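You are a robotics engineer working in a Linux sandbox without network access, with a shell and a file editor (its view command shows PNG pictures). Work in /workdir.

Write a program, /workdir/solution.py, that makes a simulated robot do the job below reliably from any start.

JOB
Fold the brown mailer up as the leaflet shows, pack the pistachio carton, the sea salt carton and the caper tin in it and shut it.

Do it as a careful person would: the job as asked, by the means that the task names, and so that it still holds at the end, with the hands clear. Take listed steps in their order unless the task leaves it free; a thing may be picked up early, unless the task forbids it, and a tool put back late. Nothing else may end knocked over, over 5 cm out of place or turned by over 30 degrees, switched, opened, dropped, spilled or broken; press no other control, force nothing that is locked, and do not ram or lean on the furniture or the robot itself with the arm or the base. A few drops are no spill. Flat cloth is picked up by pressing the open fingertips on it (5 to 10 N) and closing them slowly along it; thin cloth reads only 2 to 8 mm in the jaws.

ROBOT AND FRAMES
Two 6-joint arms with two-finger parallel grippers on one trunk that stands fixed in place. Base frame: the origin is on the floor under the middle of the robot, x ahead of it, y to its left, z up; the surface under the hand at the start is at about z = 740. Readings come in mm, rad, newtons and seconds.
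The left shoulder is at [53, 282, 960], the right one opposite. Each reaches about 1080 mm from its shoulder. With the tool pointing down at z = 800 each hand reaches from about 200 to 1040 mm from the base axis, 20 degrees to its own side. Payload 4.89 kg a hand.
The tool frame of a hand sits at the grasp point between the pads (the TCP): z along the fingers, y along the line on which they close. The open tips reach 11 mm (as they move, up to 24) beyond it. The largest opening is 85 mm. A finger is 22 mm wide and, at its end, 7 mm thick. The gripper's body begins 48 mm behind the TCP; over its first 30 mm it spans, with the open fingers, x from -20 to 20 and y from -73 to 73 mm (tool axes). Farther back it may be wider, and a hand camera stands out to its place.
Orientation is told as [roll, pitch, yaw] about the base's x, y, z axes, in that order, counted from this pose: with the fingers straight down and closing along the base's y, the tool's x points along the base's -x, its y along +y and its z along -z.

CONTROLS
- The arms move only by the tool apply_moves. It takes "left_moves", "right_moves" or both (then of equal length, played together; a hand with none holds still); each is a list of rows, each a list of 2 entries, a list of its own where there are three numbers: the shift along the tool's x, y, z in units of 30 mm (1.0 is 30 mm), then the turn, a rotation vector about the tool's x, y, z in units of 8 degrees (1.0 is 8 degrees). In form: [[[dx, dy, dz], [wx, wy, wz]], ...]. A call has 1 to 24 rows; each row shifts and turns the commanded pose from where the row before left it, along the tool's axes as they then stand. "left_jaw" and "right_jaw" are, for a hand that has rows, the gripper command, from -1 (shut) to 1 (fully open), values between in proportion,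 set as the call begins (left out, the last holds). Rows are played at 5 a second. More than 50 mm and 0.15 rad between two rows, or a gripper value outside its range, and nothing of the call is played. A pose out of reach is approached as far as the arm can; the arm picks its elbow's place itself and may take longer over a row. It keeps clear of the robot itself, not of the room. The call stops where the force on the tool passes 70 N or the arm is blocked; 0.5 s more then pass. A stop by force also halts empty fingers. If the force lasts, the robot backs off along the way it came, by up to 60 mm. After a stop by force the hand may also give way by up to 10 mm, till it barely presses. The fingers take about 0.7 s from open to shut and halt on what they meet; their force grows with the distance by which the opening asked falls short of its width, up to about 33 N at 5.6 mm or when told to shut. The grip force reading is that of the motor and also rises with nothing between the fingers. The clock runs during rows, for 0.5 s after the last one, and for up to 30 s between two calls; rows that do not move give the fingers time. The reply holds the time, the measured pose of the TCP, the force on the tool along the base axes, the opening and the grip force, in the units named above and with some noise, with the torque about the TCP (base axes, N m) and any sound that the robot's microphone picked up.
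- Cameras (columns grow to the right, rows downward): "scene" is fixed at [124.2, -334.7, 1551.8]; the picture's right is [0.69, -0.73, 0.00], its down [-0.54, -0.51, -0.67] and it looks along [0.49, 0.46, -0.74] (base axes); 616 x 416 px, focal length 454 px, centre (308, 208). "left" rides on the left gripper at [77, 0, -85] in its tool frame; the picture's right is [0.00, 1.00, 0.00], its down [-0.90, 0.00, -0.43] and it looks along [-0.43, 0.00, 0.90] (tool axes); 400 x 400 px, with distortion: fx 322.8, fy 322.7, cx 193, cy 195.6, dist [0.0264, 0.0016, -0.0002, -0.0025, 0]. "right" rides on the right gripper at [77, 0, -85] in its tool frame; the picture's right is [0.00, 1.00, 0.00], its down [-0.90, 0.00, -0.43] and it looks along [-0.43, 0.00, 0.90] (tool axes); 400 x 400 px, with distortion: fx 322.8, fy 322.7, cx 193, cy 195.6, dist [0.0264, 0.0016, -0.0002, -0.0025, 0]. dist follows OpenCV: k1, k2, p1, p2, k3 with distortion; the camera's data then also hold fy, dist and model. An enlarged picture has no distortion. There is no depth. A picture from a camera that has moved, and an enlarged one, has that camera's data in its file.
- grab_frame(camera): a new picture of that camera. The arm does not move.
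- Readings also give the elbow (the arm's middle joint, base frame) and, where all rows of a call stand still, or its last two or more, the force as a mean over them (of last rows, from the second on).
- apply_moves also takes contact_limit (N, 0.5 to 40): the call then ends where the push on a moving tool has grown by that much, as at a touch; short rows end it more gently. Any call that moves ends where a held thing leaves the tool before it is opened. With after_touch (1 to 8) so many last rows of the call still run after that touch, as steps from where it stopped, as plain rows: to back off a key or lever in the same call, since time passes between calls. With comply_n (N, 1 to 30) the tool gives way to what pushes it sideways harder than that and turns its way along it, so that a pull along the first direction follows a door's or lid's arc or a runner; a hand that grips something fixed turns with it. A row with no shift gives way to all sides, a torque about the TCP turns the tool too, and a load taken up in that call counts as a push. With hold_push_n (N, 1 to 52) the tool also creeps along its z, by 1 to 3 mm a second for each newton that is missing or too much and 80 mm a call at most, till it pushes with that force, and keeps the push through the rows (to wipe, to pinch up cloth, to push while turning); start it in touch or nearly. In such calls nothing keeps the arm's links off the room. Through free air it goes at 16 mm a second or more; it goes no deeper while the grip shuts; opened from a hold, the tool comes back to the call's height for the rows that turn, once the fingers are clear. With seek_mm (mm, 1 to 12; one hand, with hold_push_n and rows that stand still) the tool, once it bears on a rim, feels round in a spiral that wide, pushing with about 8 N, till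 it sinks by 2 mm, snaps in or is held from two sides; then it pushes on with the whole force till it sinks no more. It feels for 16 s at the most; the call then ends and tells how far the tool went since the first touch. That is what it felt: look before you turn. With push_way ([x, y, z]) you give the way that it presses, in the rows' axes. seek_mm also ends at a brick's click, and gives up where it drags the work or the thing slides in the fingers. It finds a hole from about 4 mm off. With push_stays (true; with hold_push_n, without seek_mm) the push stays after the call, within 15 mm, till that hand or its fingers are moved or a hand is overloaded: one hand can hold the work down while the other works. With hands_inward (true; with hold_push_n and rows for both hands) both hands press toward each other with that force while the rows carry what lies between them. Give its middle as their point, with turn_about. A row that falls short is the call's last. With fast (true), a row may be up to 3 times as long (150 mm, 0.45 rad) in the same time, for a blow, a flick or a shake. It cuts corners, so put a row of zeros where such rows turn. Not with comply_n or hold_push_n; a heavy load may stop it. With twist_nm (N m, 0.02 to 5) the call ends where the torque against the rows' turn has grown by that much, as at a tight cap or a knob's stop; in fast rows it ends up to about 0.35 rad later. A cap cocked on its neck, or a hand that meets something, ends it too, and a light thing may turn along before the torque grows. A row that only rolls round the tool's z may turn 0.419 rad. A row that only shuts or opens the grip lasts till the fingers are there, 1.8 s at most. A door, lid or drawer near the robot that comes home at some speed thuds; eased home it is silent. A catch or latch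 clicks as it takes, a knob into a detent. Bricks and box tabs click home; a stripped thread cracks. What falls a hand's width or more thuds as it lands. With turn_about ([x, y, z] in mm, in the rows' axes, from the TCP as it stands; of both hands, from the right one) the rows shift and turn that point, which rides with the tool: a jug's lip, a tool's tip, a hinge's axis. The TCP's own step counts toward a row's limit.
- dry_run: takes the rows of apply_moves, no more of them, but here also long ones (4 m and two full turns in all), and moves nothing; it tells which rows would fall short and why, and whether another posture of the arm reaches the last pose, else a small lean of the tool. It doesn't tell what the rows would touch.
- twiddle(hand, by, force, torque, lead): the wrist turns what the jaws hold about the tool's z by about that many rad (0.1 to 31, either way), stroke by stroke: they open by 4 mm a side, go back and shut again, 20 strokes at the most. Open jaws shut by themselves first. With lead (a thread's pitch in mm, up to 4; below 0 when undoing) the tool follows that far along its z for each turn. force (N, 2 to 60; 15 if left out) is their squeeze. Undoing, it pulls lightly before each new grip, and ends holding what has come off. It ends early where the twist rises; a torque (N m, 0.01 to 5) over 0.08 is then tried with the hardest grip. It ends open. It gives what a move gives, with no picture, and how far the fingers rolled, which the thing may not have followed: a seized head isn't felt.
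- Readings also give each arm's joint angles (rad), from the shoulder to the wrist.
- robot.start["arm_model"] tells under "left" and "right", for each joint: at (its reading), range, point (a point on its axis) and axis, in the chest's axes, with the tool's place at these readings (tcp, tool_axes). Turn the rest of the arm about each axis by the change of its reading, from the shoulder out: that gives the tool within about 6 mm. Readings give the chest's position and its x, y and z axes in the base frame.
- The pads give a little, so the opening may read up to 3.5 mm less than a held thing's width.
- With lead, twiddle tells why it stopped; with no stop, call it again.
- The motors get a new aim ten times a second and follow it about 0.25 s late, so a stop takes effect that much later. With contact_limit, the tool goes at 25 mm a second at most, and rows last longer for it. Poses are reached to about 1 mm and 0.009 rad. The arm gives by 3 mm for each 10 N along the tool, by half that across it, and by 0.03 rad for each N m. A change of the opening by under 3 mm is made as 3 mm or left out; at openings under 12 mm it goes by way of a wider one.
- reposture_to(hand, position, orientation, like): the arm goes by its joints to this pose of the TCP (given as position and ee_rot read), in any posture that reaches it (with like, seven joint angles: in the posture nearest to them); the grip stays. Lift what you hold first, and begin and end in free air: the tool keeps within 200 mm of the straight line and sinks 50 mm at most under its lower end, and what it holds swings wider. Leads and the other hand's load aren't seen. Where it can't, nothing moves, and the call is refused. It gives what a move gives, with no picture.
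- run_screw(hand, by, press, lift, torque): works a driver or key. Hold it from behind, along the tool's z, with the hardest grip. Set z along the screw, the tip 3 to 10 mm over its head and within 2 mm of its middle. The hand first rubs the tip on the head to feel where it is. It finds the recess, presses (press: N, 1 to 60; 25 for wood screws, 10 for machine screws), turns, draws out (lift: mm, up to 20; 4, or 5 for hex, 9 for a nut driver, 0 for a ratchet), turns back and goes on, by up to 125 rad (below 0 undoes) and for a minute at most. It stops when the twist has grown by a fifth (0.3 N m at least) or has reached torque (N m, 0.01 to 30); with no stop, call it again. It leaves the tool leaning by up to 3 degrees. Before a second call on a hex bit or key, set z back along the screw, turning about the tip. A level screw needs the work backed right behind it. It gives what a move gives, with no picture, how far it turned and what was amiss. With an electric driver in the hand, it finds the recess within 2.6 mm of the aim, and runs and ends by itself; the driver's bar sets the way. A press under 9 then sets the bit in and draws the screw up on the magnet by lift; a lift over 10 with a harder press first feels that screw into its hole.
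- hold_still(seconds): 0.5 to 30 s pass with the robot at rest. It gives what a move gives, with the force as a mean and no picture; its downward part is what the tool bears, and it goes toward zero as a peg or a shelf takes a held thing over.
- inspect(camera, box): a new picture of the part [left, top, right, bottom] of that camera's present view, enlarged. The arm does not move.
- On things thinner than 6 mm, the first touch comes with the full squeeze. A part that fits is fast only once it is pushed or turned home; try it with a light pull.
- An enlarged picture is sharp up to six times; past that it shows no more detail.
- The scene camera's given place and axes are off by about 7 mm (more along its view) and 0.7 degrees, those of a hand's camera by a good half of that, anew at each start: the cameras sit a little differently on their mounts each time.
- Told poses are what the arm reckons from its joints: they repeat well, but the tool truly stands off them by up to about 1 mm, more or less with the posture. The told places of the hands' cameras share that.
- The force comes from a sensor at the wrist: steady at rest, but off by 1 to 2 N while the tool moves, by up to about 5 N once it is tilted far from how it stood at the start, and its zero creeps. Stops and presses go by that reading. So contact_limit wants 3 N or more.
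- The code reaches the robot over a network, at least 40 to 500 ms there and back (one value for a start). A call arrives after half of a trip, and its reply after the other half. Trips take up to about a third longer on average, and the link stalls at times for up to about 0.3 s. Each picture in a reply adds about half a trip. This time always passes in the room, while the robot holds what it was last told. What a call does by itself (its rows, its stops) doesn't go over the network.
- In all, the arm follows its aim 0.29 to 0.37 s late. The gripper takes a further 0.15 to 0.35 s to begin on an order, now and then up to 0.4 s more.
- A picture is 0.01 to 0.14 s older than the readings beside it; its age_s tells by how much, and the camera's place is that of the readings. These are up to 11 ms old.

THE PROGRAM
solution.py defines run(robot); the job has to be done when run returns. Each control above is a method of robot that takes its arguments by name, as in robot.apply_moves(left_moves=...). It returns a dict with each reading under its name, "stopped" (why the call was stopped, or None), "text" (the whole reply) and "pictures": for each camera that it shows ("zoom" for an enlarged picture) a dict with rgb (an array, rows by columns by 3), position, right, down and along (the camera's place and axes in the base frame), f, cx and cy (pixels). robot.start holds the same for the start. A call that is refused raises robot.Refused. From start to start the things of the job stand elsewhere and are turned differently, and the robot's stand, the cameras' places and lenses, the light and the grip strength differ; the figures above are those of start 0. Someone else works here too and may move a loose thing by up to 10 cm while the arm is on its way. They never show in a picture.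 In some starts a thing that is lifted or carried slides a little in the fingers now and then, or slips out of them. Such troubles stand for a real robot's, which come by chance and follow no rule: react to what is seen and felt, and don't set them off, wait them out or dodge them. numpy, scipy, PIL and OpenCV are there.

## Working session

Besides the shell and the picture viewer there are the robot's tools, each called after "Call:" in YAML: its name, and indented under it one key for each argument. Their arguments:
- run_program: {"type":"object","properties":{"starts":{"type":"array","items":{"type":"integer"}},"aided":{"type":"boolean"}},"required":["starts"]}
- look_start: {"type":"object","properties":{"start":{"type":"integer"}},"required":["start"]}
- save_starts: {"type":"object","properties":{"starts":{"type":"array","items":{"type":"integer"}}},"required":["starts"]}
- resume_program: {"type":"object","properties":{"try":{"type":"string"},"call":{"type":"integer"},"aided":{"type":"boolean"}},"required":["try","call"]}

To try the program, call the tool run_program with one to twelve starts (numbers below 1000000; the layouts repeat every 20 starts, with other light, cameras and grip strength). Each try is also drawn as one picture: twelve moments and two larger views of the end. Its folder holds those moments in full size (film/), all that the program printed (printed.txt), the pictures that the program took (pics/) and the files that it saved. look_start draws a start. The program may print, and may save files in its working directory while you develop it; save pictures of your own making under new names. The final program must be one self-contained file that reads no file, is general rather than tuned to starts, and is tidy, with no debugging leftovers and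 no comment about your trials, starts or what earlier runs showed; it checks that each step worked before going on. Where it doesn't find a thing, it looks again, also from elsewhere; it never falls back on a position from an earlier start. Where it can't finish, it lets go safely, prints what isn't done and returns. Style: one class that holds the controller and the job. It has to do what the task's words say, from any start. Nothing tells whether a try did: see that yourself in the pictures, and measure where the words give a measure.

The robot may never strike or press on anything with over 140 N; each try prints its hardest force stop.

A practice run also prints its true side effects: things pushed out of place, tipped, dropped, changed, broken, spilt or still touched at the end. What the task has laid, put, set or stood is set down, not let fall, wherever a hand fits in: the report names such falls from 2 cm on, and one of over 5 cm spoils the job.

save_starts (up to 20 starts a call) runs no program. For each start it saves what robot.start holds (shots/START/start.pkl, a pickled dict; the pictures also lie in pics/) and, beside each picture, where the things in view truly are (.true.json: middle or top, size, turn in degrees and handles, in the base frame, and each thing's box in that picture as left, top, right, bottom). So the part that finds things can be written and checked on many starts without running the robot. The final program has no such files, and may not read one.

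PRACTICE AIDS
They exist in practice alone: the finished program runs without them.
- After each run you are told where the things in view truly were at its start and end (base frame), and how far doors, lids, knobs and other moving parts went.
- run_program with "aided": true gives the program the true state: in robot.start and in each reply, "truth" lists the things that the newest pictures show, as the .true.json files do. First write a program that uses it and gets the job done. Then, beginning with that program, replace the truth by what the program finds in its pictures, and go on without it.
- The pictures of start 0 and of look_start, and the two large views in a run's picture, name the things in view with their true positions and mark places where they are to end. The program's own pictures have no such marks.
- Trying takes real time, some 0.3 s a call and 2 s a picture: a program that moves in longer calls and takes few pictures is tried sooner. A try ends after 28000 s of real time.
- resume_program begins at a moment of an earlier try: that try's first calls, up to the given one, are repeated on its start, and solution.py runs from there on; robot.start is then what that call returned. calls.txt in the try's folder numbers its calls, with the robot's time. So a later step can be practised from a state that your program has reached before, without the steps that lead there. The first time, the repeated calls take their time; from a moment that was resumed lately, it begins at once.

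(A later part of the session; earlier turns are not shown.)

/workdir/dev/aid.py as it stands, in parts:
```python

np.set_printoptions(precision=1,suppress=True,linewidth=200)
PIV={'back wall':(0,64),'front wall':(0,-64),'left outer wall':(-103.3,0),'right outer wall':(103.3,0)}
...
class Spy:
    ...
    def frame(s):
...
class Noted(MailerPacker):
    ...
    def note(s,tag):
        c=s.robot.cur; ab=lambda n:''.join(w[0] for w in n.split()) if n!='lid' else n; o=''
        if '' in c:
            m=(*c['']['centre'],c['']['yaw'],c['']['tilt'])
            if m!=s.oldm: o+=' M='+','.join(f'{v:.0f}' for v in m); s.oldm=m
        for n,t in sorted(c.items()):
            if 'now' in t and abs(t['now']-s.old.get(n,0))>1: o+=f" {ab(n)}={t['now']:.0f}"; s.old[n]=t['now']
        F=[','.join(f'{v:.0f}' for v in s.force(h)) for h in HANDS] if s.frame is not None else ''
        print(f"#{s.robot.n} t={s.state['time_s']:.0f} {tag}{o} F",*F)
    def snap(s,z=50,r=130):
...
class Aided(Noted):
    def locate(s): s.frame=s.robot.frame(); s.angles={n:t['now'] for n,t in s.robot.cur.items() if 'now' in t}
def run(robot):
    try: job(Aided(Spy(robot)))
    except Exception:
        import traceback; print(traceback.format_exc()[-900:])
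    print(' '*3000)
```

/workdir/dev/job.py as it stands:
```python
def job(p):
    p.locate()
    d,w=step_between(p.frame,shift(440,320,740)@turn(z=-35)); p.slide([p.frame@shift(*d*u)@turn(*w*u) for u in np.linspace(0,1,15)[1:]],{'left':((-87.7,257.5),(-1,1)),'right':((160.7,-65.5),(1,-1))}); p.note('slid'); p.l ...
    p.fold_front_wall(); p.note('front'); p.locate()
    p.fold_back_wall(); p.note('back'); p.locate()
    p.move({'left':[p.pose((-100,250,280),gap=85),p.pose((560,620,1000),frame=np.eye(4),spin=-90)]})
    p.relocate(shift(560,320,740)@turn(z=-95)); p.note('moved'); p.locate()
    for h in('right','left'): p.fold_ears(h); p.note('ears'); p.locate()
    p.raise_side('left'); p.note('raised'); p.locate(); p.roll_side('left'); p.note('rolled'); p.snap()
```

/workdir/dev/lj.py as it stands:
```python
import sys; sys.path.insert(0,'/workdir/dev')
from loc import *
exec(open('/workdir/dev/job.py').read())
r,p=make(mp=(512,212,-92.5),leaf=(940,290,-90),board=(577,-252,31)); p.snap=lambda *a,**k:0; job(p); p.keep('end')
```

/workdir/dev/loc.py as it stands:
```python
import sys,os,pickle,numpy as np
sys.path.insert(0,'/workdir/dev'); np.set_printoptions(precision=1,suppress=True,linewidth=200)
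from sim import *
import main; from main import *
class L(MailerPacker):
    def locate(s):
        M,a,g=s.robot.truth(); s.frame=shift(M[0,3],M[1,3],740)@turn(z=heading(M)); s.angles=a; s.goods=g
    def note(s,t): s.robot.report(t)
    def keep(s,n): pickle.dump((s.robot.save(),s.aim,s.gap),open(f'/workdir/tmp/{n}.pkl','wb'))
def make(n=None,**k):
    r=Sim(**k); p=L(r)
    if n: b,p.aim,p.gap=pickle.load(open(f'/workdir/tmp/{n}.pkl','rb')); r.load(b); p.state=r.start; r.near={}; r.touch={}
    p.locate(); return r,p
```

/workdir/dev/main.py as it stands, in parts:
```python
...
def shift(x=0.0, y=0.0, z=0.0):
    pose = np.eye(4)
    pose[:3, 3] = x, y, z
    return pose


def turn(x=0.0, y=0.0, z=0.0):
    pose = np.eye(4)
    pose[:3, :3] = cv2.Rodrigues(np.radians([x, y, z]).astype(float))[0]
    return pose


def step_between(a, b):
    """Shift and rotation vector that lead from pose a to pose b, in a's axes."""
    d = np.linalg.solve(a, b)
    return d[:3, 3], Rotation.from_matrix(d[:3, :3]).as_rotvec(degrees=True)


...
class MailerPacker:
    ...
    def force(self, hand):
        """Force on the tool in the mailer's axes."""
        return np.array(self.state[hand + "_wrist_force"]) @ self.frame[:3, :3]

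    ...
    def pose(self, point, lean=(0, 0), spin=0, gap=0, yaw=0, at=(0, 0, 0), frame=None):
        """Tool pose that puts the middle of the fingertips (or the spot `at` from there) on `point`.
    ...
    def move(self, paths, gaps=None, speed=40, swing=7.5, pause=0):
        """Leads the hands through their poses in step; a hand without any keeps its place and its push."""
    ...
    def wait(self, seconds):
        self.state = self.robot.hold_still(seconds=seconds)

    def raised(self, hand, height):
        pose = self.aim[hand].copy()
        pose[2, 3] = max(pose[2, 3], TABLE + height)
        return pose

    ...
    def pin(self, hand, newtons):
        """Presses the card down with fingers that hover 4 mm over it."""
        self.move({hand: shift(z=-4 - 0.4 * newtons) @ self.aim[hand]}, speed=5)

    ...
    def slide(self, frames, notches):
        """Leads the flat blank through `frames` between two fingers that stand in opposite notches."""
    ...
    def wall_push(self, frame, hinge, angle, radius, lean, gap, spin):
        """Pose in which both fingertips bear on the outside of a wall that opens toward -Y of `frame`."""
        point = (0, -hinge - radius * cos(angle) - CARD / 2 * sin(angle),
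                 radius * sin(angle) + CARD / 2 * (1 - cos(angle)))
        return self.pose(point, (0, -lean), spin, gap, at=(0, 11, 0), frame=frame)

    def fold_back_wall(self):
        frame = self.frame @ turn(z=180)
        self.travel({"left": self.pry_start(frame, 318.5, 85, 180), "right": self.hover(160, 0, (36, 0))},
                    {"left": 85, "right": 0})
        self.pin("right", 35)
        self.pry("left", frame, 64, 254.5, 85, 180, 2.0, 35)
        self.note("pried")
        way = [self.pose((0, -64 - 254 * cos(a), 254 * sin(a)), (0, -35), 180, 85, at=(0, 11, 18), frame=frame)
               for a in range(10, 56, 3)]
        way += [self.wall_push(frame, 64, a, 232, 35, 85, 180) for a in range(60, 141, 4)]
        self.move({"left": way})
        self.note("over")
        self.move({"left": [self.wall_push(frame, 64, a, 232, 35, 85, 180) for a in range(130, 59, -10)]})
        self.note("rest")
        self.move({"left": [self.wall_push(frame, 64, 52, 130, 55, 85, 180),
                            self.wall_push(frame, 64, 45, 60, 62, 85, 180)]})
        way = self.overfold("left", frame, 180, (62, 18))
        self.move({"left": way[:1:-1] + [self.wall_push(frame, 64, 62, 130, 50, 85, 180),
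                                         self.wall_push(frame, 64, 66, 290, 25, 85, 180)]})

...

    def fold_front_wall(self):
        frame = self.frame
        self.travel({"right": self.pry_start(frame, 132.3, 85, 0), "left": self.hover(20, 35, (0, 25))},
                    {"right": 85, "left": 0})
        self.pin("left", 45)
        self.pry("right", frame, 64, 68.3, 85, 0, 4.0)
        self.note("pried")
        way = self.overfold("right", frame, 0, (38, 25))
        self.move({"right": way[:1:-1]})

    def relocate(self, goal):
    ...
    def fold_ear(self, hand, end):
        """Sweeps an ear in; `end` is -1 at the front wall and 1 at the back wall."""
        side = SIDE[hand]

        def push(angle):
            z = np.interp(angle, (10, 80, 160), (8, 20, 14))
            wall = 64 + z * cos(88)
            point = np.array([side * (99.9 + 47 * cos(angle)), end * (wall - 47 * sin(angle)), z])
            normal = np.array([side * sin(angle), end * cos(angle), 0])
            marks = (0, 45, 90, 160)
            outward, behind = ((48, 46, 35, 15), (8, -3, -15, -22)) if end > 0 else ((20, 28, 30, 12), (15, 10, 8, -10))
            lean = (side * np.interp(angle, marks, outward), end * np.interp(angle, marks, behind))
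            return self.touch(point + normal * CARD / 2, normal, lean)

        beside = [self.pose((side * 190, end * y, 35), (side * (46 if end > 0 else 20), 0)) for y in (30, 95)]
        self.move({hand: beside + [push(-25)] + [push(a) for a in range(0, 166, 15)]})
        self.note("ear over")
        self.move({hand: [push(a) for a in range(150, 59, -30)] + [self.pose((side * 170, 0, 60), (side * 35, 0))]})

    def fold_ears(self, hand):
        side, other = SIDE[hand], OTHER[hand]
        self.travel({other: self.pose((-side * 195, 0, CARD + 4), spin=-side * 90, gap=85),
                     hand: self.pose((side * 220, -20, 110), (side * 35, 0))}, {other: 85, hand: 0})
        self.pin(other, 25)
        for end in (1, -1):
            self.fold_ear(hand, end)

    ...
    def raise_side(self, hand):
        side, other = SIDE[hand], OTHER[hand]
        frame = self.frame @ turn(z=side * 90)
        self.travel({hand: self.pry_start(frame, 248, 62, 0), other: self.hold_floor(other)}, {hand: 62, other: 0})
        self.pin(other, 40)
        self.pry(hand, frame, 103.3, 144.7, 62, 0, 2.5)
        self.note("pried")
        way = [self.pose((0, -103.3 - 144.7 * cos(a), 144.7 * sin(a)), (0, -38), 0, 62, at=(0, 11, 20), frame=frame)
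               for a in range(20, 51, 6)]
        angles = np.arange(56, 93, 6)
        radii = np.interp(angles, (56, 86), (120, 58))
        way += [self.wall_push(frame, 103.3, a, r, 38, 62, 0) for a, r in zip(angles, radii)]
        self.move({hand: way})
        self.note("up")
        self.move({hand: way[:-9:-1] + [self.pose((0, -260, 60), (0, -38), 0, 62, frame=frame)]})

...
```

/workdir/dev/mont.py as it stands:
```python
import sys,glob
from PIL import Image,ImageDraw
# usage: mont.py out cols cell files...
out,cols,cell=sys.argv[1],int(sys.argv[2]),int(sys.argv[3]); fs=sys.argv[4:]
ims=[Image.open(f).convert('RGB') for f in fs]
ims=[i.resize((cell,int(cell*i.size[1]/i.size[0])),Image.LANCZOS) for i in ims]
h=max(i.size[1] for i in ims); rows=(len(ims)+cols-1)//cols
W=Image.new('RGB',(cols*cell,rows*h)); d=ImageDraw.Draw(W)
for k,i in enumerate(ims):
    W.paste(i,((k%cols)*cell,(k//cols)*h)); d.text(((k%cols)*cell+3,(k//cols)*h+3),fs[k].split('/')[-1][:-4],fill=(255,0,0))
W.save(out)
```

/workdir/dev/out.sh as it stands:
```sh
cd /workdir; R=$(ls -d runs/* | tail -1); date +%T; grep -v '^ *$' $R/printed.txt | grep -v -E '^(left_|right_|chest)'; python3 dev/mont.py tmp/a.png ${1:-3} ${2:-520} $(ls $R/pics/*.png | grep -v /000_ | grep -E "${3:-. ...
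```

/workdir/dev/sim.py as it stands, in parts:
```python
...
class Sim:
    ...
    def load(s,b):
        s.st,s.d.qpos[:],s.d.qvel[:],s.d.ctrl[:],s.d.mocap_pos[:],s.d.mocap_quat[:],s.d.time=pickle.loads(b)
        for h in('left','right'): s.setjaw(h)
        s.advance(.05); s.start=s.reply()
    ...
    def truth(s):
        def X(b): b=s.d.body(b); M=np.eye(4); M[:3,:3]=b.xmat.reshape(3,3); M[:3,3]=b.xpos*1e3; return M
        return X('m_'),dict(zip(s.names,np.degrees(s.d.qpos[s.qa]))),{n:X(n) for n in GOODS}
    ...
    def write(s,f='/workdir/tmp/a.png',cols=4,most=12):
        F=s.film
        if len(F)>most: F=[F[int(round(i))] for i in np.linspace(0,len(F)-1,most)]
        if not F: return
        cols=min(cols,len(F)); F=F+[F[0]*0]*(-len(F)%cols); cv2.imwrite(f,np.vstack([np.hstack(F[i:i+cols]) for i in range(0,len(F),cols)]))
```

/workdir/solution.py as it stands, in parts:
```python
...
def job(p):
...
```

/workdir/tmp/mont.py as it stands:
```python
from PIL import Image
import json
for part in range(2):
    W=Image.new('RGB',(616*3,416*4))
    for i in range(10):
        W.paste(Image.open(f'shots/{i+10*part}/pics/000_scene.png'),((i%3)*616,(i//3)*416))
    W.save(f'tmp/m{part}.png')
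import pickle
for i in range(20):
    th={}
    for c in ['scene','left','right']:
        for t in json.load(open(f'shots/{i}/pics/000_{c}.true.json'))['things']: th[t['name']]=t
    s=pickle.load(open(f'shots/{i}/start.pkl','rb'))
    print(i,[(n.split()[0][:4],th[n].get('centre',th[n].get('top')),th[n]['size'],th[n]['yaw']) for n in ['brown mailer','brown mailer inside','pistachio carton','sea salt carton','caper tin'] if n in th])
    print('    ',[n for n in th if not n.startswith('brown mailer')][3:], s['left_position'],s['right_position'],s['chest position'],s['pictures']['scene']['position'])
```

```bash
cd /workdir && cat > tmp/t1.py <<'E'
import sys; sys.path.insert(0,'/workdir/dev')
from loc import *
for nl,nr in((((-87.7,252),(-1,1)),((160.7,-65.5),(1,-1))),(((-160.7,65.5),(-1,1)),((160.7,-65.5),(1,-1)))):
    r,p=make(mp=(512,212,-92.5),leaf=(940,290,-90),board=(577,-252,31))
    oa=r.arms
    def arms():
        oa(); 
        if r.st['calls']==4: print(r.force('left').round(),r.force('right').round(),r.truth()[0][:2,3],end=' | ')
    r.arms=arms
    d,w=step_between(p.frame,shift(440,320,740)@turn(z=-35)); p.slide([p.frame@shift(*d*u)@turn(*w*u) for u in np.linspace(0,1,15)[1:]],{'left':nl,'right':nr}); print(); p.note('slid')
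E
python3 tmp/t1.py
```

```text
[12. -6. 21.] [-0. -2.  3.] [464.2 300.7] | [0. 0. 0.] [-5. -9. 16.] [461.3 304.7] | [0. 0. 0.] [-0. -2.  4.] [458.6 308.9] | [0. 0. 0.] [-0. -1.  0.] [455.7 313.5] | [ 0.  0. -0.] [ -5. -10.  18.] [453.3 317.9] | 
slid t=14 #5 M=[452.4 319.8 741.3   0.    0.  -39. ]  Fmax [39, 23]  
[0. 0. 0.] [0. 0. 0.] [446.4 317.6] | [0. 0. 0.] [0. 0. 0.] [446.4 317.6] | 
slid t=11 #4 M=[446.4 317.6 741.3   0.    0.  -37.1]  Fmax [48, 25] lbody=38[w2/up@3] llim=7[j3@3] 
```

```bash
cd /workdir && sed -i 's/((20, 28, 30, 12), (15, 10, 8, -10))/((20, 28, 36, 16), (15, 9, 2, -12))/; s/range(150, 59, -30)/range(150, 59, -15)/' dev/main.py && sed -i 's/(-87.7,257.5)/(-87.7,252)/' dev/job.py && python3 dev/lj.py | grep -E '^(slid|ear|moved)' && cat dev/main.py dev/aid.py dev/job.py > solution.py
```

```text
slid t=14 #5 M=[452.4 319.8 741.3   0.    0.  -39. ]  Fmax [39, 23]  
moved t=142 #32 M=[558.6 315.5 741.3  -0.    0.  -94.9]  Fmax [0, 34]  
ear over t=153 #35  bw=84(149) lwt=-2(2) liw=2(2) rbe=163(163) Fmax [28, 2]  
ear over t=160 #37  fw=86(150) bw=91(149) rbe=88(163) rfe=165(165) Fmax [28, 2] rcard=11[block/right_lid_wing@37] r.link>R_front_ear:2
ears t=163 #38  fw=91(150) rfe=89(165) Fmax [28, 1] rcard=10[block/right_lid_wing@38] r.link>R_front_ear:0
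ear over t=174 #41  bw=85(149) lbe=162(162) liw=0(2) rwt=-2(2) riw=2(2) Fmax [2, 29]  
ear over t=182 #43  fw=86(150) bw=91(149) lbe=88(162) lfe=163(163) Fmax [3, 29] lcard=8[block/left_lid_wing@43] l.link>L_front_ear:2
ears t=185 #44  fw=92(150) lfe=88(163) Fmax [1, 29] lcard=8[block/left_lid_wing@44] l.link>L_front_ear:0
```

Call:
run_program:
  starts: [8]
  aided: true

```text
start 8: the program ran to its end; ended at 244 s after 70 calls; force stops 0; side effects: kit is still touched; picture: runs/020_start8/film.png
truly, at the start (base frame, mm): brown mailer middle [512.0, 212.0, 741.0], turned -93.0 degrees; pistachio carton middle [619.0, -320.0, 759.0], turned 28.0 degrees; brown mailer inside top [516.0, 212.0, 743.0], turned -93.0 degrees; sea salt carton middle [577.0, -252.0, 758.0], turned 31.0 degrees; caper tin middle [533.0, -179.0, 758.0], turned 31.0 degrees; red parts board middle [577.0, -252.0, 744.0], turned 31.0 degrees; brown mailer back wall middle [610.0, 208.0, 741.0], turned to -0.0 degrees (shut 90.0, open 0.0); brown mailer front wall middle [414.0, 217.0, 741.0], turned to 0.0 degrees (shut 90.0, open 0.0); brown mailer left outer wall middle [518.0, 350.0, 741.0], turned to 0.0 degrees (shut 90.0, open 0.0); brown mailer right outer wall middle [506.0, 75.0, 741.0], turned to 0.0 degrees (shut 90.0, open 0.0); brown mailer left back ear middle [614.0, 337.0, 741.0], turned to 0.0 degrees (shut 90.0, open 0.0); brown mailer left front ear middle [421.0, 345.0, 741.0], turned to -0.0 degrees (shut 90.0, open 0.0); brown mailer right back ear middle [603.0, 79.0, 741.0], turned to 0.0 degrees (shut 90.0, open 0.0); brown mailer right front ear middle [410.0, 88.0, 741.0], turned to -0.0 degrees (shut 90.0, open 0.0); brown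 mailer left wall top middle [520.0, 387.0, 741.0], turned to 0.0 degrees (shut 90.0, open 0.0); brown mailer right wall top middle [504.0, 38.0, 741.0], turned to 0.0 degrees (shut 90.0, open 0.0)
truly, at the end (base frame, mm): brown mailer middle [554.0, 323.0, 741.0], turned -93.0 degrees; pistachio carton middle [619.0, -320.0, 759.0], turned 28.0 degrees; brown mailer inside top [558.0, 323.0, 743.0], turned -93.0 degrees; brown mailer left inner wall middle [562.0, 458.0, 810.0], turned to 1.6 degrees (shut 90.0, open 0.0); brown mailer front wall middle [484.0, 327.0, 775.0], turned to 79.4 degrees (shut 90.0, open 0.0); brown mailer back wall middle [632.0, 318.0, 773.0], turned to 66.5 degrees (shut 90.0, open 0.0); brown mailer right back ear middle [599.0, 220.0, 783.0], turned to 89.2 degrees (shut 90.0, open 0.0); brown mailer left wall top middle [564.0, 481.0, 781.0], turned to 94.8 degrees (shut 90.0, open 0.0); brown mailer left outer wall middle [562.0, 455.0, 760.0], turned to 32.9 degrees (shut 90.0, open 0.0); brown mailer right outer wall middle [546.0, 186.0, 742.0], turned to 0.2 degrees (shut 90.0, open 0.0); brown mailer left front ear middle [482.0, 454.0, 772.0], turned to -21.2 degrees (shut 90.0, open 0.0); brown mailer right front ear middle [467.0, 201.0, 772.0], turned to -21.3 degrees (shut 90.0, open 0.0); brown mailer left back ear middle [644.0, 446.0, 769.0], turned to -10.7 degrees (shut 90.0, open 0.0); brown mailer right wall top middle [544.0, 148.0, 742.0], turned to 0.0 degrees (shut 90.0, open 0.0); brown mailer left lid wing middle [710.0, 431.0, 830.0], turned to -0.0 degrees (shut 90.0, open 0.0); brown mailer lid middle [702.0, 314.0, 830.0], turned to -42.1 degrees (shut 90.0, open 0.0)
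truly, parts that move: brown mailer back wall turns from 90 (shut) to 0 (open) degrees: -0 at the start, -0 to 149.8 on the way, 66.5 at the end; brown mailer front wall turns from 90 (shut) to 0 (open) degrees: 0 at the start, 0 to 149.8 on the way, 79.4 at the end; brown mailer left outer wall turns from 90 (shut) to 0 (open) degrees: 0 at the start, -0.3 to 80.7 on the way, 32.9 at the end; brown mailer right outer wall turns from 90 (shut) to 0 (open) degrees: 0 at the start, -0.3 to 0.2 on the way, 0.2 at the end; brown mailer left back ear turns from 90 (shut) to 0 (open) degrees: 0 at the start, -35.8 to 0 on the way, -10.7 at the end; brown mailer left front ear turns from 90 (shut) to 0 (open) degrees: -0 at the start, -40 to -0 on the way, -21.2 at the end; brown mailer right back ear turns from 90 (shut) to 0 (open) degrees: 0 at the start, -35.8 to 172 on the way, 89.2 at the end; brown mailer right front ear turns from 90 (shut) to 0 (open) degrees: -0 at the start, -40 to -0 on the way, -21.3 at the end
```

```bash
cd /workdir && sh dev/out.sh
```

```text
06:17:06
#5 t=15 slid M=450,320,742,-38,0 F -0,-1,-1 -1,-0,0
#8 t=23 pushed M=450,320,741,-38,0 F -6,-10,54 2,-10,5
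#9 t=26 swapped M=451,320,741,-38,0 fw=6 F -6,-9,54 0,-7,-1
#10 t=29 pried M=451,321,741,-38,0 fw=24 F -6,-8,54 -1,-9,-1
#11 t=33 over fw=146 lfe=-24 rfe=-24 F -5,-7,53 1,-11,14
#12 t=59 held fw=150 lfe=-40 rfe=-40 F -5,-6,53 0,-4,9
#13 t=62 front fw=90 lfe=-21 rfe=-21 F -5,-6,53 -0,-2,0
#16 t=72 pushed F -1,6,2 -3,-10,27
#17 t=75 swapped M=451,320,741,-38,0 bw=1 lid=2 F -2,4,-0 -2,-9,27
#18 t=78 pried bw=4 lid=4 F -0,2,1 -2,-9,27
#20 t=87 over M=451,320,742,-38,0 lid=9 tf=3 F -0,-1,2 -2,-8,27
#21 t=91 rest M=451,320,741,-38,0 bw=61 lid=1 tf=2 F 0,-1,1 -2,-7,27
#23 t=97 over M=445,306,741,-33,0 bw=143 lbe=-11 lid=-70 rbe=-12 tf=135 F 7,5,26 3,-8,26
#24 t=123 held bw=150 lbe=-36 lid=-77 rbe=-36 tf=134 F 5,1,11 3,-9,26
#25 t=128 back bw=82 lid=-38 rbe=-18 tf=80 F 0,-1,0 3,-8,26
#32 t=147 moved M=560,321,741,-95,0 bw=80 F 0,1,-0 -1,-0,0
#35 t=158 ear over M=552,325,742,-97,0 bw=74 lbe=-18 rbe=172 F -2,-2,22 1,-2,1
#37 t=165 ear over M=561,327,742,-95,0 fw=83 rbe=89 F -4,-1,21 1,-1,0
#38 t=168 ears F -6,-1,21 1,-2,-0
  !! 39 stopped in row 3 (left hand): the held thing left the tool; the commanded pose is now the measured one
#43 t=182 ear over M=549,324,742,-91,0 lbe=-20 lid=-41 F -0,0,-0 3,-2,20
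#45 t=190 ear over M=550,324,742,-92,0 bw=76 fw=86 lbe=-18 lfe=-16 F 0,0,0 5,-2,21
#46 t=192 ears F 1,0,-0 5,-2,22
#49 t=203 pushed M=550,324,741,-91,0 F -3,0,1 7,-8,31
#50 t=206 swapped M=550,324,741,-92,0 liw=2 low=3 lwt=2 F -3,-2,0 6,-8,30
#51 t=209 pried liw=5 low=8 lwt=5 F 1,-0,1 6,-8,31
#52 t=214 up M=554,322,741,-93,0 bw=66 fw=82 lbe=-11 lfe=-37 liw=2 low=81 lwt=63 F -7,1,36 9,-1,29
  !! 53 stopped in row 5 (left hand): the held thing left the tool; the commanded pose is now the measured one
#55 t=219 raised M=554,323,741,-93,0 bw=68 fw=79 lfe=-21 low=40 lwt=32 F 1,-0,1 9,-4,33
#57 t=225 up lfe=-23 liw=6 low=62 lwt=50 F 0,0,1 7,-4,33
#58 t=226 roll liw=7 low=64 lwt=56 F 0,-0,2 7,-4,33
#59 t=227 roll lfe=-27 low=72 lwt=71 F -2,-1,4 8,-4,32
#60 t=229 roll low=75 lwt=74 F -2,0,5 7,-3,33
#61 t=230 roll bw=66 lwt=96 F -1,-0,5 7,-3,32
#62 t=232 roll liw=6 low=73 lwt=130 F 1,0,5 7,-3,32
#63 t=233 roll lfe=-21 liw=8 low=38 lwt=153 F 0,1,1 8,-4,33
#64 t=235 close low=31 lwt=155 F 0,0,1 8,-4,32
#65 t=237 close liw=9 low=29 lwt=158 F 0,1,2 8,-4,33
#66 t=238 close liw=11 low=28 F 2,-0,2 7,-3,32
#67 t=240 shut liw=9 low=32 F 2,-0,1 7,-3,33
#69 t=243 rolled liw=2 low=33 lwt=95 F 1,0,-0 7,-3,32
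```

View /workdir/runs/020_start8/film.png

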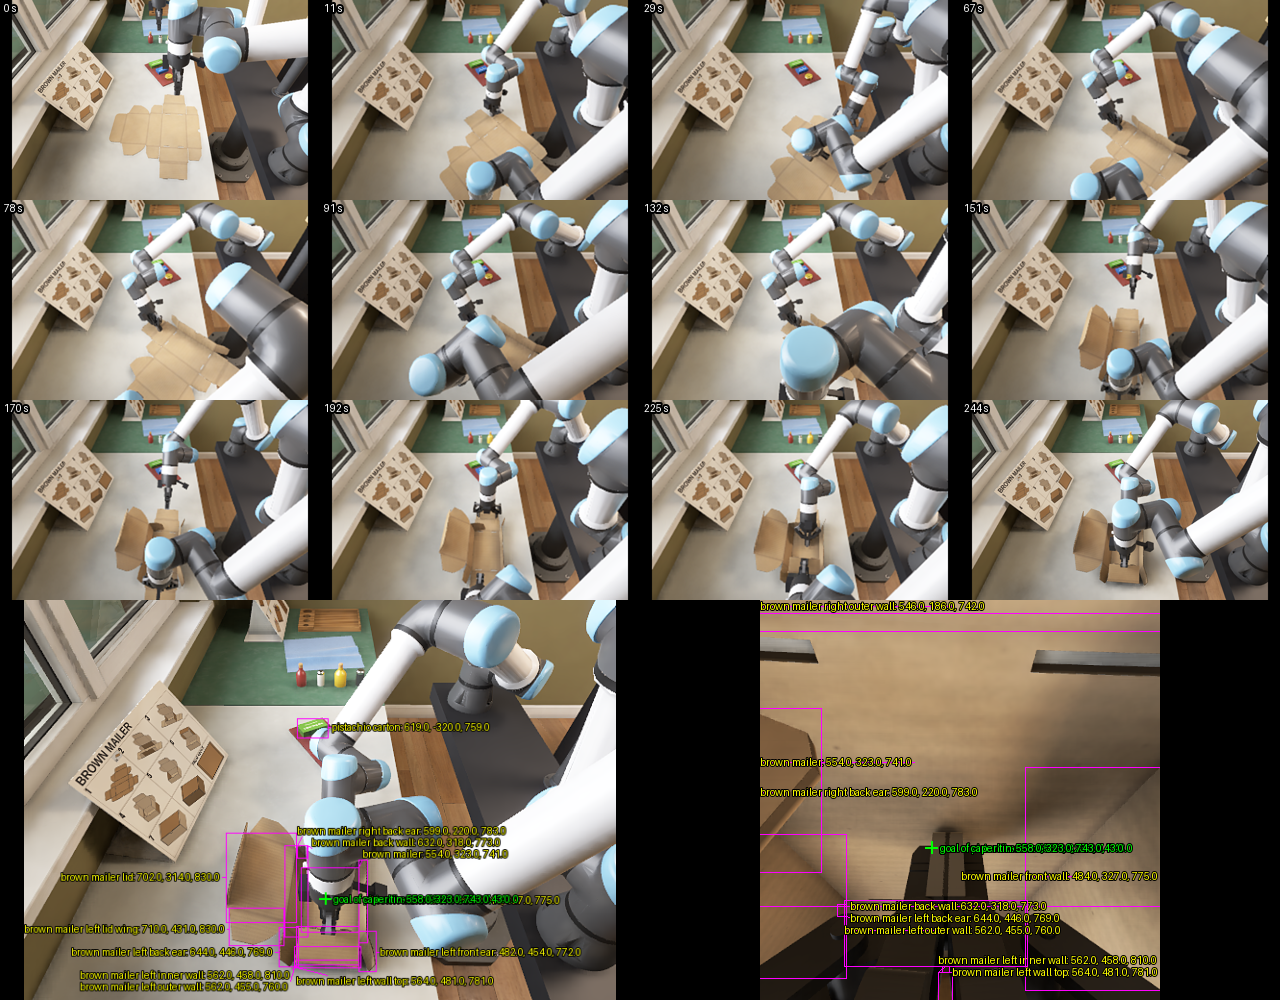

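```bash
cd /workdir && python3 - <<'E'
s=open('dev/main.py').read()
a=s.index("        way += [self.wall_push(frame, 64, a, 232, 35, 85, 180) for a in range(60, 141, 4)]")
b=s.index("    def fold_front_wall")
s=s[:a]+'''        way += [self.wall_push(frame, 64, a, 232, np.interp(a, (70, 100), (35, 55)), 85, 180) for a in range(60, 105, 4)]
        self.move({"left": way})
        self.note("up")
        self.move({"left": [self.wall_push(frame, 64, 95, r, 55, 85, 180) for r in (232, 53)]}, speed=20)
        self.note("slid down")
        self.overfold("left", frame, 180, 100, (55, 18))
        self.move({"left": [self.wall_push(frame, 64, 70, 80, 55, 85, 180),
                            self.wall_push(frame, 64, 74, 290, 35, 85, 180)]})

    def overfold(self, hand, frame, spin, start, leans):
        """Presses a wall far over and holds it there, so that it springs back to upright."""
        def push(angle):
            radius, lean = np.interp(angle, (130, 155), (53, 51)), np.interp(angle, (95, 150), leans)
            return self.wall_push(frame, 64, angle, radius, lean, 85, spin)

        self.move({hand: [push(a) for a in np.r_[start:141:10, 146, 151, 155]]})
        self.note("over")
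        self.wait(25)
        self.note("held")
        self.move({hand: [push(a) for a in range(145, 64, -10)]})

'''+s[b:]
s=s.replace('''        way = self.overfold("right", frame, 0, (38, 25))
        self.move({"right": way[:1:-1]})
''','''        self.overfold("right", frame, 0, 40, (38, 25))
''')
s=s.replace("z = np.interp(angle, (10, 80, 160), (8, 20, 14))","z = np.interp(angle, (10, 80, 160), (13, 20, 15))")
s=s.replace("for y in (30, 95)]","for y in (30, 120)]").replace("[push(-25)] + [push(a) for a in range(0, 166, 15)]","[push(a) for a in range(-45, 166, 15)]")
s=s.replace("self.pin(other, 25)","self.pin(other, 40)")
open('dev/main.py','w').write(s)
E
python3 dev/lj.py | sed -n '10,24p' && cat dev/main.py dev/aid.py dev/job.py > solution.py
```

```text
pried t=75 #18  bw=4(4) lid=4(4) tf=2(2) Fmax [4, 34]  
up t=82 #20  bw=98(98) lid=7(11) Fmax [3, 34]  
slid down t=86 #21  bw=93(98) lid=0(11) tf=0(4) Fmax [4, 34]  
over t=88 #22  bw=149(149) lbe=-8(8) rbe=-8(8) Fmax [13, 34]  
held t=114 #23   Fmax [0, 0]  
back t=119 #25  bw=91(149) lbe=0(8) rbe=0(8) Fmax [6, 34]  
moved t=136 #32 M=[559.2 314.3 741.3  -0.    0.  -95. ]  Fmax [0, 34]  
ear over t=147 #35  bw=84(149) lwt=-2(2) liw=2(2) rbe=163(163) Fmax [45, 6] lcard=6[w3/left_lid_wing@35] 
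ear over t=156 #37  fw=86(150) bw=91(149) rbe=88(163) rfe=163(163) Fmax [45, 5] rcard=10[block/right_lid_wing@37] r.link>R_front_ear:2
ears t=158 #38  fw=91(150) rfe=88(163) Fmax [45, 4] rcard=10[block/right_lid_wing@38] r.link>R_front_ear:4
ear over t=171 #41  bw=84(149) lbe=162(162) lwt=-0(2) liw=0(2) rwt=-2(2) riw=2(2) Fmax [2, 45]  
ear over t=179 #43  fw=86(150) bw=91(149) lbe=88(162) lfe=163(163) Fmax [3, 45] lcard=9[block/left_lid_wing@43] l.link>L_front_ear:2
ears t=182 #44  fw=92(150) lfe=88(163) Fmax [1, 45] lcard=9[block/left_lid_wing@44] l.link>L_front_ear:0
pushed t=191 #47 M=[560.2 316.2 741.3   0.    0.  -94.4] fw=87(150) rwt=-0(2) riw=-0(2) Fmax [12, 48]  r.link>front_wall:1
swapped t=194 #48  lwt=4(4) liw=4(4) Fmax [12, 48]  r.link>front_wall:0
```

```bash
cd /workdir && head -5 runs/020_start8/calls.txt && ls runs/020_start8 && python3 - <<'E'
s=open('dev/aid.py').read()
s=s.replace("""        print(f"#{s.robot.n} t=""","""        KEPT[s.robot.n]=pickle.dumps({k:v for k,v in s.__dict__.items() if k not in('robot','state','sc')}); pickle.dump(KEPT,open('kept.pkl','wb'))
        print(f"#{s.robot.n} t=""")
s=s.replace("np.set_printoptions","import pickle; KEPT={}; RESUME=None\nnp.set_printoptions",1)
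s=s.replace("    try: job(Aided(Spy(robot)))","""    p=Aided(Spy(robot))
    if RESUME: p.robot.n=RESUME[0]; p.__dict__.update(pickle.loads(RESUME[1]))
    try: job(p)""")
open('dev/aid.py','w').write(s)
E
cat > dev/mk.py <<'E'
"""python3 dev/mk.py JOB [RUN CALL]: builds solution.py (aided harness), with the state of a noted call for resume_program"""
import sys,pickle,glob
s=''.join(open(f'/workdir/dev/{n}.py').read() for n in('main','aid',sys.argv[1]))
if len(sys.argv)>2:
    K=pickle.load(open(glob.glob(f'/workdir/runs/{sys.argv[2]}*/kept.pkl')[0],'rb')); n=int(sys.argv[3]); s+=f'\nRESUME=({n},{K[n]!r})\n'
open('/workdir/solution.py','w').write(s)
E
python3 dev/mk.py job
```

```text
1 4.2 s apply_moves
2 5.7 s apply_moves
3 11.4 s apply_moves
4 13.3 s apply_moves
5 14.7 s apply_moves
calls.txt
film
film.png
pics
printed.txt
solution.py
```

Call:
run_program:
  starts: [8]
  aided: true

```text
start 8: the program ran to its end; ended at 240 s after 67 calls; force stops 0; side effects: kit is still touched; picture: runs/021_start8/film.png
truly, at the start (base frame, mm): brown mailer middle [512.0, 212.0, 741.0], turned -93.0 degrees; pistachio carton middle [619.0, -320.0, 759.0], turned 28.0 degrees; brown mailer inside top [516.0, 212.0, 743.0], turned -93.0 degrees; sea salt carton middle [577.0, -252.0, 758.0], turned 31.0 degrees; caper tin middle [533.0, -179.0, 758.0], turned 31.0 degrees; red parts board middle [577.0, -252.0, 744.0], turned 31.0 degrees; brown mailer back wall middle [610.0, 208.0, 741.0], turned to -0.0 degrees (shut 90.0, open 0.0); brown mailer front wall middle [414.0, 217.0, 741.0], turned to 0.0 degrees (shut 90.0, open 0.0); brown mailer left outer wall middle [518.0, 350.0, 741.0], turned to 0.0 degrees (shut 90.0, open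 0.0); brown mailer right outer wall middle [506.0, 75.0, 741.0], turned to 0.0 degrees (shut 90.0, open 0.0); brown mailer left back ear middle [614.0, 337.0, 741.0], turned to 0.0 degrees (shut 90.0, open 0.0); brown mailer left front ear middle [421.0, 345.0, 741.0], turned to -0.0 degrees (shut 90.0, open 0.0); brown mailer right back ear middle [603.0, 79.0, 741.0], turned to 0.0 degrees (shut 90.0, open 0.0); brown mailer right front ear middle [410.0, 88.0, 741.0], turned to -0.0 degrees (shut 90.0, open 0.0); brown mailer left wall top middle [520.0, 387.0, 741.0], turned to 0.0 degrees (shut 90.0, open 0.0); brown mailer right wall top middle [504.0, 38.0, 741.0], turned to 0.0 degrees (shut 90.0, open 0.0)
truly, at the end (base frame, mm): brown mailer middle [561.0, 323.0, 741.0], turned -95.0 degrees; pistachio carton middle [619.0, -320.0, 759.0], turned 28.0 degrees; brown mailer inside top [565.0, 323.0, 743.0], turned -95.0 degrees; brown mailer left wall top middle [569.0, 423.0, 811.0], turned to 72.6 degrees (shut 90.0, open 0.0); brown mailer front wall middle [494.0, 329.0, 775.0], turned to 84.4 degrees (shut 90.0, open 0.0); brown mailer back wall middle [628.0, 318.0, 776.0], turned to 84.4 degrees (shut 90.0, open 0.0); brown mailer left lid wing middle [646.0, 434.0, 872.0], turned to 0.0 degrees (shut 90.0, open 0.0); brown mailer right front ear middle [514.0, 224.0, 777.0], turned to 85.0 degrees (shut 90.0, open 0.0); brown mailer left inner wall middle [569.0, 419.0, 778.0], turned to 106.5 degrees (shut 90.0, open 0.0); brown mailer right back ear middle [591.0, 218.0, 777.0], turned to 84.8 degrees (shut 90.0, open 0.0); brown mailer left outer wall middle [569.0, 426.0, 776.0], turned to 89.8 degrees (shut 90.0, open 0.0); brown mailer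 left front ear middle [531.0, 426.0, 777.0], turned to 89.6 degrees (shut 90.0, open 0.0); brown mailer left back ear middle [607.0, 420.0, 777.0], turned to 89.6 degrees (shut 90.0, open 0.0); brown mailer right outer wall middle [549.0, 186.0, 742.0], turned to 0.1 degrees (shut 90.0, open 0.0); brown mailer lid middle [637.0, 317.0, 871.0], turned to 0.3 degrees (shut 90.0, open 0.0); brown mailer right wall top middle [546.0, 149.0, 742.0], turned to -0.3 degrees (shut 90.0, open 0.0)
truly, parts that move: brown mailer back wall turns from 90 (shut) to 0 (open) degrees: -0 at the start, -0 to 149.8 on the way, 84.4 at the end; brown mailer front wall turns from 90 (shut) to 0 (open) degrees: 0 at the start, 0 to 151.1 on the way, 84.4 at the end; brown mailer left outer wall turns from 90 (shut) to 0 (open) degrees: 0 at the start, 0 to 90.7 on the way, 89.8 at the end; brown mailer right outer wall turns from 90 (shut) to 0 (open) degrees: 0 at the start, 0 to 0.3 on the way, 0.1 at the end; brown mailer left back ear turns from 90 (shut) to 0 (open) degrees: 0 at the start, -36 to 163.5 on the way, 89.6 at the end; brown mailer left front ear turns from 90 (shut) to 0 (open) degrees: -0 at the start, -45.1 to 162.5 on the way, 89.6 at the end; brown mailer right back ear turns from 90 (shut) to 0 (open) degrees: 0 at the start, -36 to 162.4 on the way, 84.8 at the end; brown mailer right front ear turns from 90 (shut) to 0 (open) degrees: -0 at the start, -45.1 to 163.3 on the way, 85 at the end
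```

```bash
cd /workdir && sh dev/out.sh 1 700
```

```text
06:26:30
#5 t=15 slid M=450,320,742,-38,0 F 0,-0,-0 0,-0,-0
#8 t=24 pushed M=450,320,741,-38,0 F -6,-10,54 0,-10,5
#9 t=26 swapped M=451,320,741,-38,0 fw=6 F -5,-9,54 0,-7,-1
#10 t=30 pried M=451,321,741,-38,0 fw=24 F -5,-7,53 -2,-9,-2
#11 t=34 over fw=147 lfe=-26 rfe=-26 F -5,-6,53 2,-12,15
#12 t=59 held M=452,321,741,-38,0 fw=151 lfe=-45 rfe=-45 F -4,-5,53 1,-4,8
#13 t=62 front fw=90 lfe=-24 rfe=-24 F -5,-6,53 -1,-1,-0
#16 t=72 pushed F 0,5,2 -3,-9,27
#17 t=74 swapped bw=1 lid=1 F -2,3,0 -2,-9,27
#18 t=78 pried M=451,320,741,-38,0 bw=4 lid=4 F 1,2,0 -3,-9,27
#20 t=85 up M=451,320,742,-38,0 bw=96 lid=10 tf=4 F 1,0,2 -3,-8,27
#21 t=88 slid down M=451,320,741,-38,0 bw=93 lid=0 F 0,1,4 -3,-9,27
#22 t=91 over bw=142 lbe=-8 rbe=-9 F -1,9,23 -2,-8,26
#23 t=116 held bw=150 lbe=-36 rbe=-36 F 1,2,11 -3,-8,26
#25 t=122 back bw=89 rbe=-18 tf=1 F -0,-1,1 -2,-7,26
#32 t=140 moved M=560,321,741,-95,0 bw=86 F 0,0,-1 -0,-0,-0
#35 t=152 ear over M=560,321,742,-95,0 bw=82 lbe=-18 rbe=162 F 4,-5,38 -0,-2,-0
#37 t=161 ear over fw=85 rbe=85 rfe=163 F 4,-5,37 0,0,0
#38 t=163 ears rfe=85 F 3,-6,38 1,-2,-0
#41 t=177 ear over M=560,322,742,-95,0 lbe=164 F 0,0,0 7,-8,35
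#43 t=185 ear over lbe=84 lfe=162 F 0,1,1 6,-7,34
#44 t=188 ears lfe=84 F 1,0,0 8,-7,35
#47 t=199 pushed M=560,322,741,-95,0 fw=84 F -3,0,1 6,-8,30
#48 t=202 swapped liw=2 low=2 lwt=2 F -2,-1,0 6,-7,30
#49 t=206 pried liw=5 low=7 lwt=5 F 0,-0,0 7,-7,30
#50 t=209 up lbe=93 lfe=94 liw=1 low=91 lwt=1 F -4,0,2 6,-7,30
#51 t=212 raised lbe=84 lfe=84 F 1,0,1 7,-7,30
#53 t=218 up lbe=89 lfe=89 liw=3 low=87 lwt=4 F -0,-0,0 5,-7,30
#54 t=220 roll liw=8 low=90 lwt=10 F -0,0,1 6,-7,30
#55 t=221 roll lbe=93 lfe=94 liw=14 lwt=20 F -2,1,2 5,-7,29
#56 t=222 roll lwt=40 F -1,1,3 5,-7,30
#57 t=224 roll lfe=90 lwt=72 F -0,-1,3 5,-6,29
#58 t=225 roll bw=83 liw=36 lwt=78 F -0,-0,3 5,-7,29
#59 t=226 roll liw=54 lwt=82 F 1,-1,2 5,-7,30
#60 t=229 close bw=84 lbe=90 liw=67 lwt=85 F -1,-2,2 5,-6,29
  !! 61 stopped in row 2 (left hand): the held thing left the tool; the commanded pose is now the measured one
#62 t=232 close M=561,323,741,-95,0 liw=76 low=89 lwt=88 F -2,1,-1 4,-3,31
#63 t=233 close liw=89 lwt=80 F 4,1,4 4,-3,32
#64 t=235 shut liw=109 lwt=71 F -3,-1,6 4,-3,32
#66 t=239 rolled liw=107 lwt=73 F 0,1,0 5,-3,32
```

View /workdir/tmp/a.png

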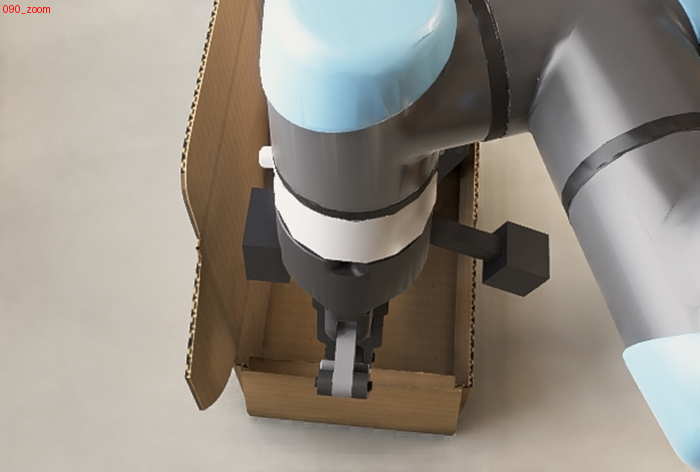

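```bash
cd /workdir && cat > dev/j2.py <<'E'
def job(p):
    print(list(p.state.keys())); print(p.state['text'][:1500])
    p.locate()
    def look():
        p.robot.inspect(camera='right',box=[0,0,400,220])
    look()
    p.move({},{'left':0},pause=3)
    p.move({'left':p.pose((-99,0,80))}); p.note('above')
    for z in(72,69,66,62):
        p.move({'left':p.pose((-99,0,z))},speed=3,pause=1); p.note(f'press {z}'); print([l for l in p.state['text'].split('\n') if not l.startswith(('left_','right_','chest','time'))])
    p.move({'left':p.pose((-99,0,100))}); p.note('free'); look()
    p.move({'left':p.pose((-330,-30,250)),'right':p.raised('right',150)})
    p.move({'right':p.pose((-20,-10,100),(10,0),90,85)},{'right':85}); p.note('look')
    p.robot.inspect(camera='right',box=[50,50,350,350])
E
python3 dev/mk.py j2 021 66
```

```text
(no output)
```

Call:
resume_program:
  try: "021_start8"
  call: 66
  aided: true

```text
start 8: the program ran to its end; ended at 257 s after 12 calls; force stops 0; side effects: none; picture: runs/022_start8/film.png
truly, at the start (base frame, mm): brown mailer middle [512.0, 212.0, 741.0], turned -93.0 degrees; pistachio carton middle [619.0, -320.0, 759.0], turned 28.0 degrees; brown mailer inside top [516.0, 212.0, 743.0], turned -93.0 degrees; sea salt carton middle [577.0, -252.0, 758.0], turned 31.0 degrees; caper tin middle [533.0, -179.0, 758.0], turned 31.0 degrees; red parts board middle [577.0, -252.0, 744.0], turned 31.0 degrees; brown mailer back wall middle [610.0, 208.0, 741.0], turned to -0.0 degrees (shut 90.0, open 0.0); brown mailer front wall middle [414.0, 217.0, 741.0], turned to 0.0 degrees (shut 90.0, open 0.0); brown mailer left outer wall middle [518.0, 350.0, 741.0], turned to 0.0 degrees (shut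 90.0, open 0.0); brown mailer right outer wall middle [506.0, 75.0, 741.0], turned to 0.0 degrees (shut 90.0, open 0.0); brown mailer left back ear middle [614.0, 337.0, 741.0], turned to 0.0 degrees (shut 90.0, open 0.0); brown mailer left front ear middle [421.0, 345.0, 741.0], turned to -0.0 degrees (shut 90.0, open 0.0); brown mailer right back ear middle [603.0, 79.0, 741.0], turned to 0.0 degrees (shut 90.0, open 0.0); brown mailer right front ear middle [410.0, 88.0, 741.0], turned to -0.0 degrees (shut 90.0, open 0.0); brown mailer left wall top middle [520.0, 387.0, 741.0], turned to 0.0 degrees (shut 90.0, open 0.0); brown mailer right wall top middle [504.0, 38.0, 741.0], turned to 0.0 degrees (shut 90.0, open 0.0)
truly, at the end (base frame, mm): brown mailer middle [560.0, 323.0, 741.0], turned -95.0 degrees; brown mailer inside top [564.0, 323.0, 743.0], turned -95.0 degrees; brown mailer lid middle [628.0, 317.0, 872.0], turned to 0.3 degrees (shut 90.0, open 0.0); brown mailer left wall top middle [568.0, 423.0, 810.0], turned to 86.5 degrees (shut 90.0, open 0.0); brown mailer front wall middle [495.0, 328.0, 775.0], turned to 88.0 degrees (shut 90.0, open 0.0); brown mailer left inner wall middle [568.0, 419.0, 776.0], turned to 92.9 degrees (shut 90.0, open 0.0); brown mailer back wall middle [625.0, 317.0, 776.0], turned to 88.0 degrees (shut 90.0, open 0.0); brown mailer left outer wall middle [568.0, 426.0, 776.0], turned to 89.6 degrees (shut 90.0, open 0.0); brown mailer left front ear middle [532.0, 426.0, 775.0], turned to 89.6 degrees (shut 90.0, open 0.0); brown mailer left back ear middle [604.0, 420.0, 775.0], turned to 89.6 degrees (shut 90.0, open 0.0); brown mailer left lid wing middle [638.0, 434.0, 873.0], turned to 0.0 degrees (shut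 90.0, open 0.0); brown mailer tuck flap middle [630.0, 317.0, 965.0], turned to 1.0 degrees (shut 90.0, open 0.0); brown mailer right front ear middle [515.0, 224.0, 775.0], turned to 85.0 degrees (shut 90.0, open 0.0); brown mailer right back ear middle [587.0, 218.0, 775.0], turned to 84.8 degrees (shut 90.0, open 0.0); brown mailer right lid wing middle [618.0, 200.0, 873.0], turned to 0.0 degrees (shut 90.0, open 0.0); brown mailer right outer wall middle [548.0, 186.0, 742.0], turned to 0.0 degrees (shut 90.0, open 0.0)
truly, parts that move: brown mailer back wall turns from 90 (shut) to 0 (open) degrees: -0 at the start, -0 to 149.8 on the way, 88 at the end; brown mailer front wall turns from 90 (shut) to 0 (open) degrees: 0 at the start, 0 to 151.1 on the way, 88 at the end; brown mailer left outer wall turns from 90 (shut) to 0 (open) degrees: 0 at the start, 0 to 90.7 on the way, 89.6 at the end; brown mailer right outer wall turns from 90 (shut) to 0 (open) degrees: 0 at the start, 0 to 0.3 on the way, 0 at the end; brown mailer left back ear turns from 90 (shut) to 0 (open) degrees: 0 at the start, -36 to 163.5 on the way, 89.6 at the end; brown mailer left front ear turns from 90 (shut) to 0 (open) degrees: -0 at the start, -45.1 to 162.5 on the way, 89.6 at the end; brown mailer right back ear turns from 90 (shut) to 0 (open) degrees: 0 at the start, -36 to 162.4 on the way, 84.8 at the end; brown mailer right front ear turns from 90 (shut) to 0 (open) degrees: -0 at the start, -45.1 to 163.3 on the way, 85 at the end
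```

```bash
cd /workdir && sh dev/out.sh 3 520 | cut -c1-900
```

```text
06:34:57
['stopped', 'text', 'time_s', 'left_position', 'left_ee_rot', 'left_wrist_force', 'left_moment', 'left_finger_gap', 'left_grasp_force', 'left_joint angles', 'left_elbow', 'right_position', 'right_ee_rot', 'right_wrist_force', 'right_moment', 'right_finger_gap', 'right_grasp_force', 'right_joint angles', 'right_elbow', "left joints allow a turn about the tool's z of", "right joints allow a turn about the tool's z of", 'chest position', 'chest axes', 'truth', 'pictures', 'arm_model']
time_s: 239.4
left joints allow a turn about the tool's z of: [2.618, -3.316]
right joints allow a turn about the tool's z of: [3.665, -2.269]
#69 t=243 above bw=84 fw=84 lbe=90 lfe=90 liw=106 low=90 lwt=73 rbe=85 rfe=85 F 0,0,0 4,-3,32
#70 t=245 press 72 liw=104 lwt=75 F 0,-0,2 4,-2,32
["left joints allow a turn about the tool's z of: [2.618, -3.316]", "right joints allow a turn about the tool's z of: [3.665, -2.269]"]
  !! 71 heard: click, click
#71 t=247 press 69 bw=88 fw=88 liw=99 lwt=80 F 1,-0,6 4,-2,32
["left joints allow a turn about the tool's z of: [2.618, -3.316]", "right joints allow a turn about the tool's z of: [3.665, -2.269]", 'heard: click, click']
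#72 t=248 press 66 F 0,-2,13 3,-2,31
["left joints allow a turn about the tool's z of: [2.618, -3.316]", "right joints allow a turn about the tool's z of: [3.665, -2.269]"]
#73 t=250 press 62 liw=93 lwt=86 F 1,-4,21 3,-2,31
["left joints allow a turn about the tool's z of: [2.618, -3.316]", "right joints allow a turn about the tool's z of: [3.665, -2.269]"]
#74 t=251 free F 0,0,0 3,-2,31
#77 t=256 look M=560,323,741,-95,0 F 0,-0,-0 0,-0,0
```

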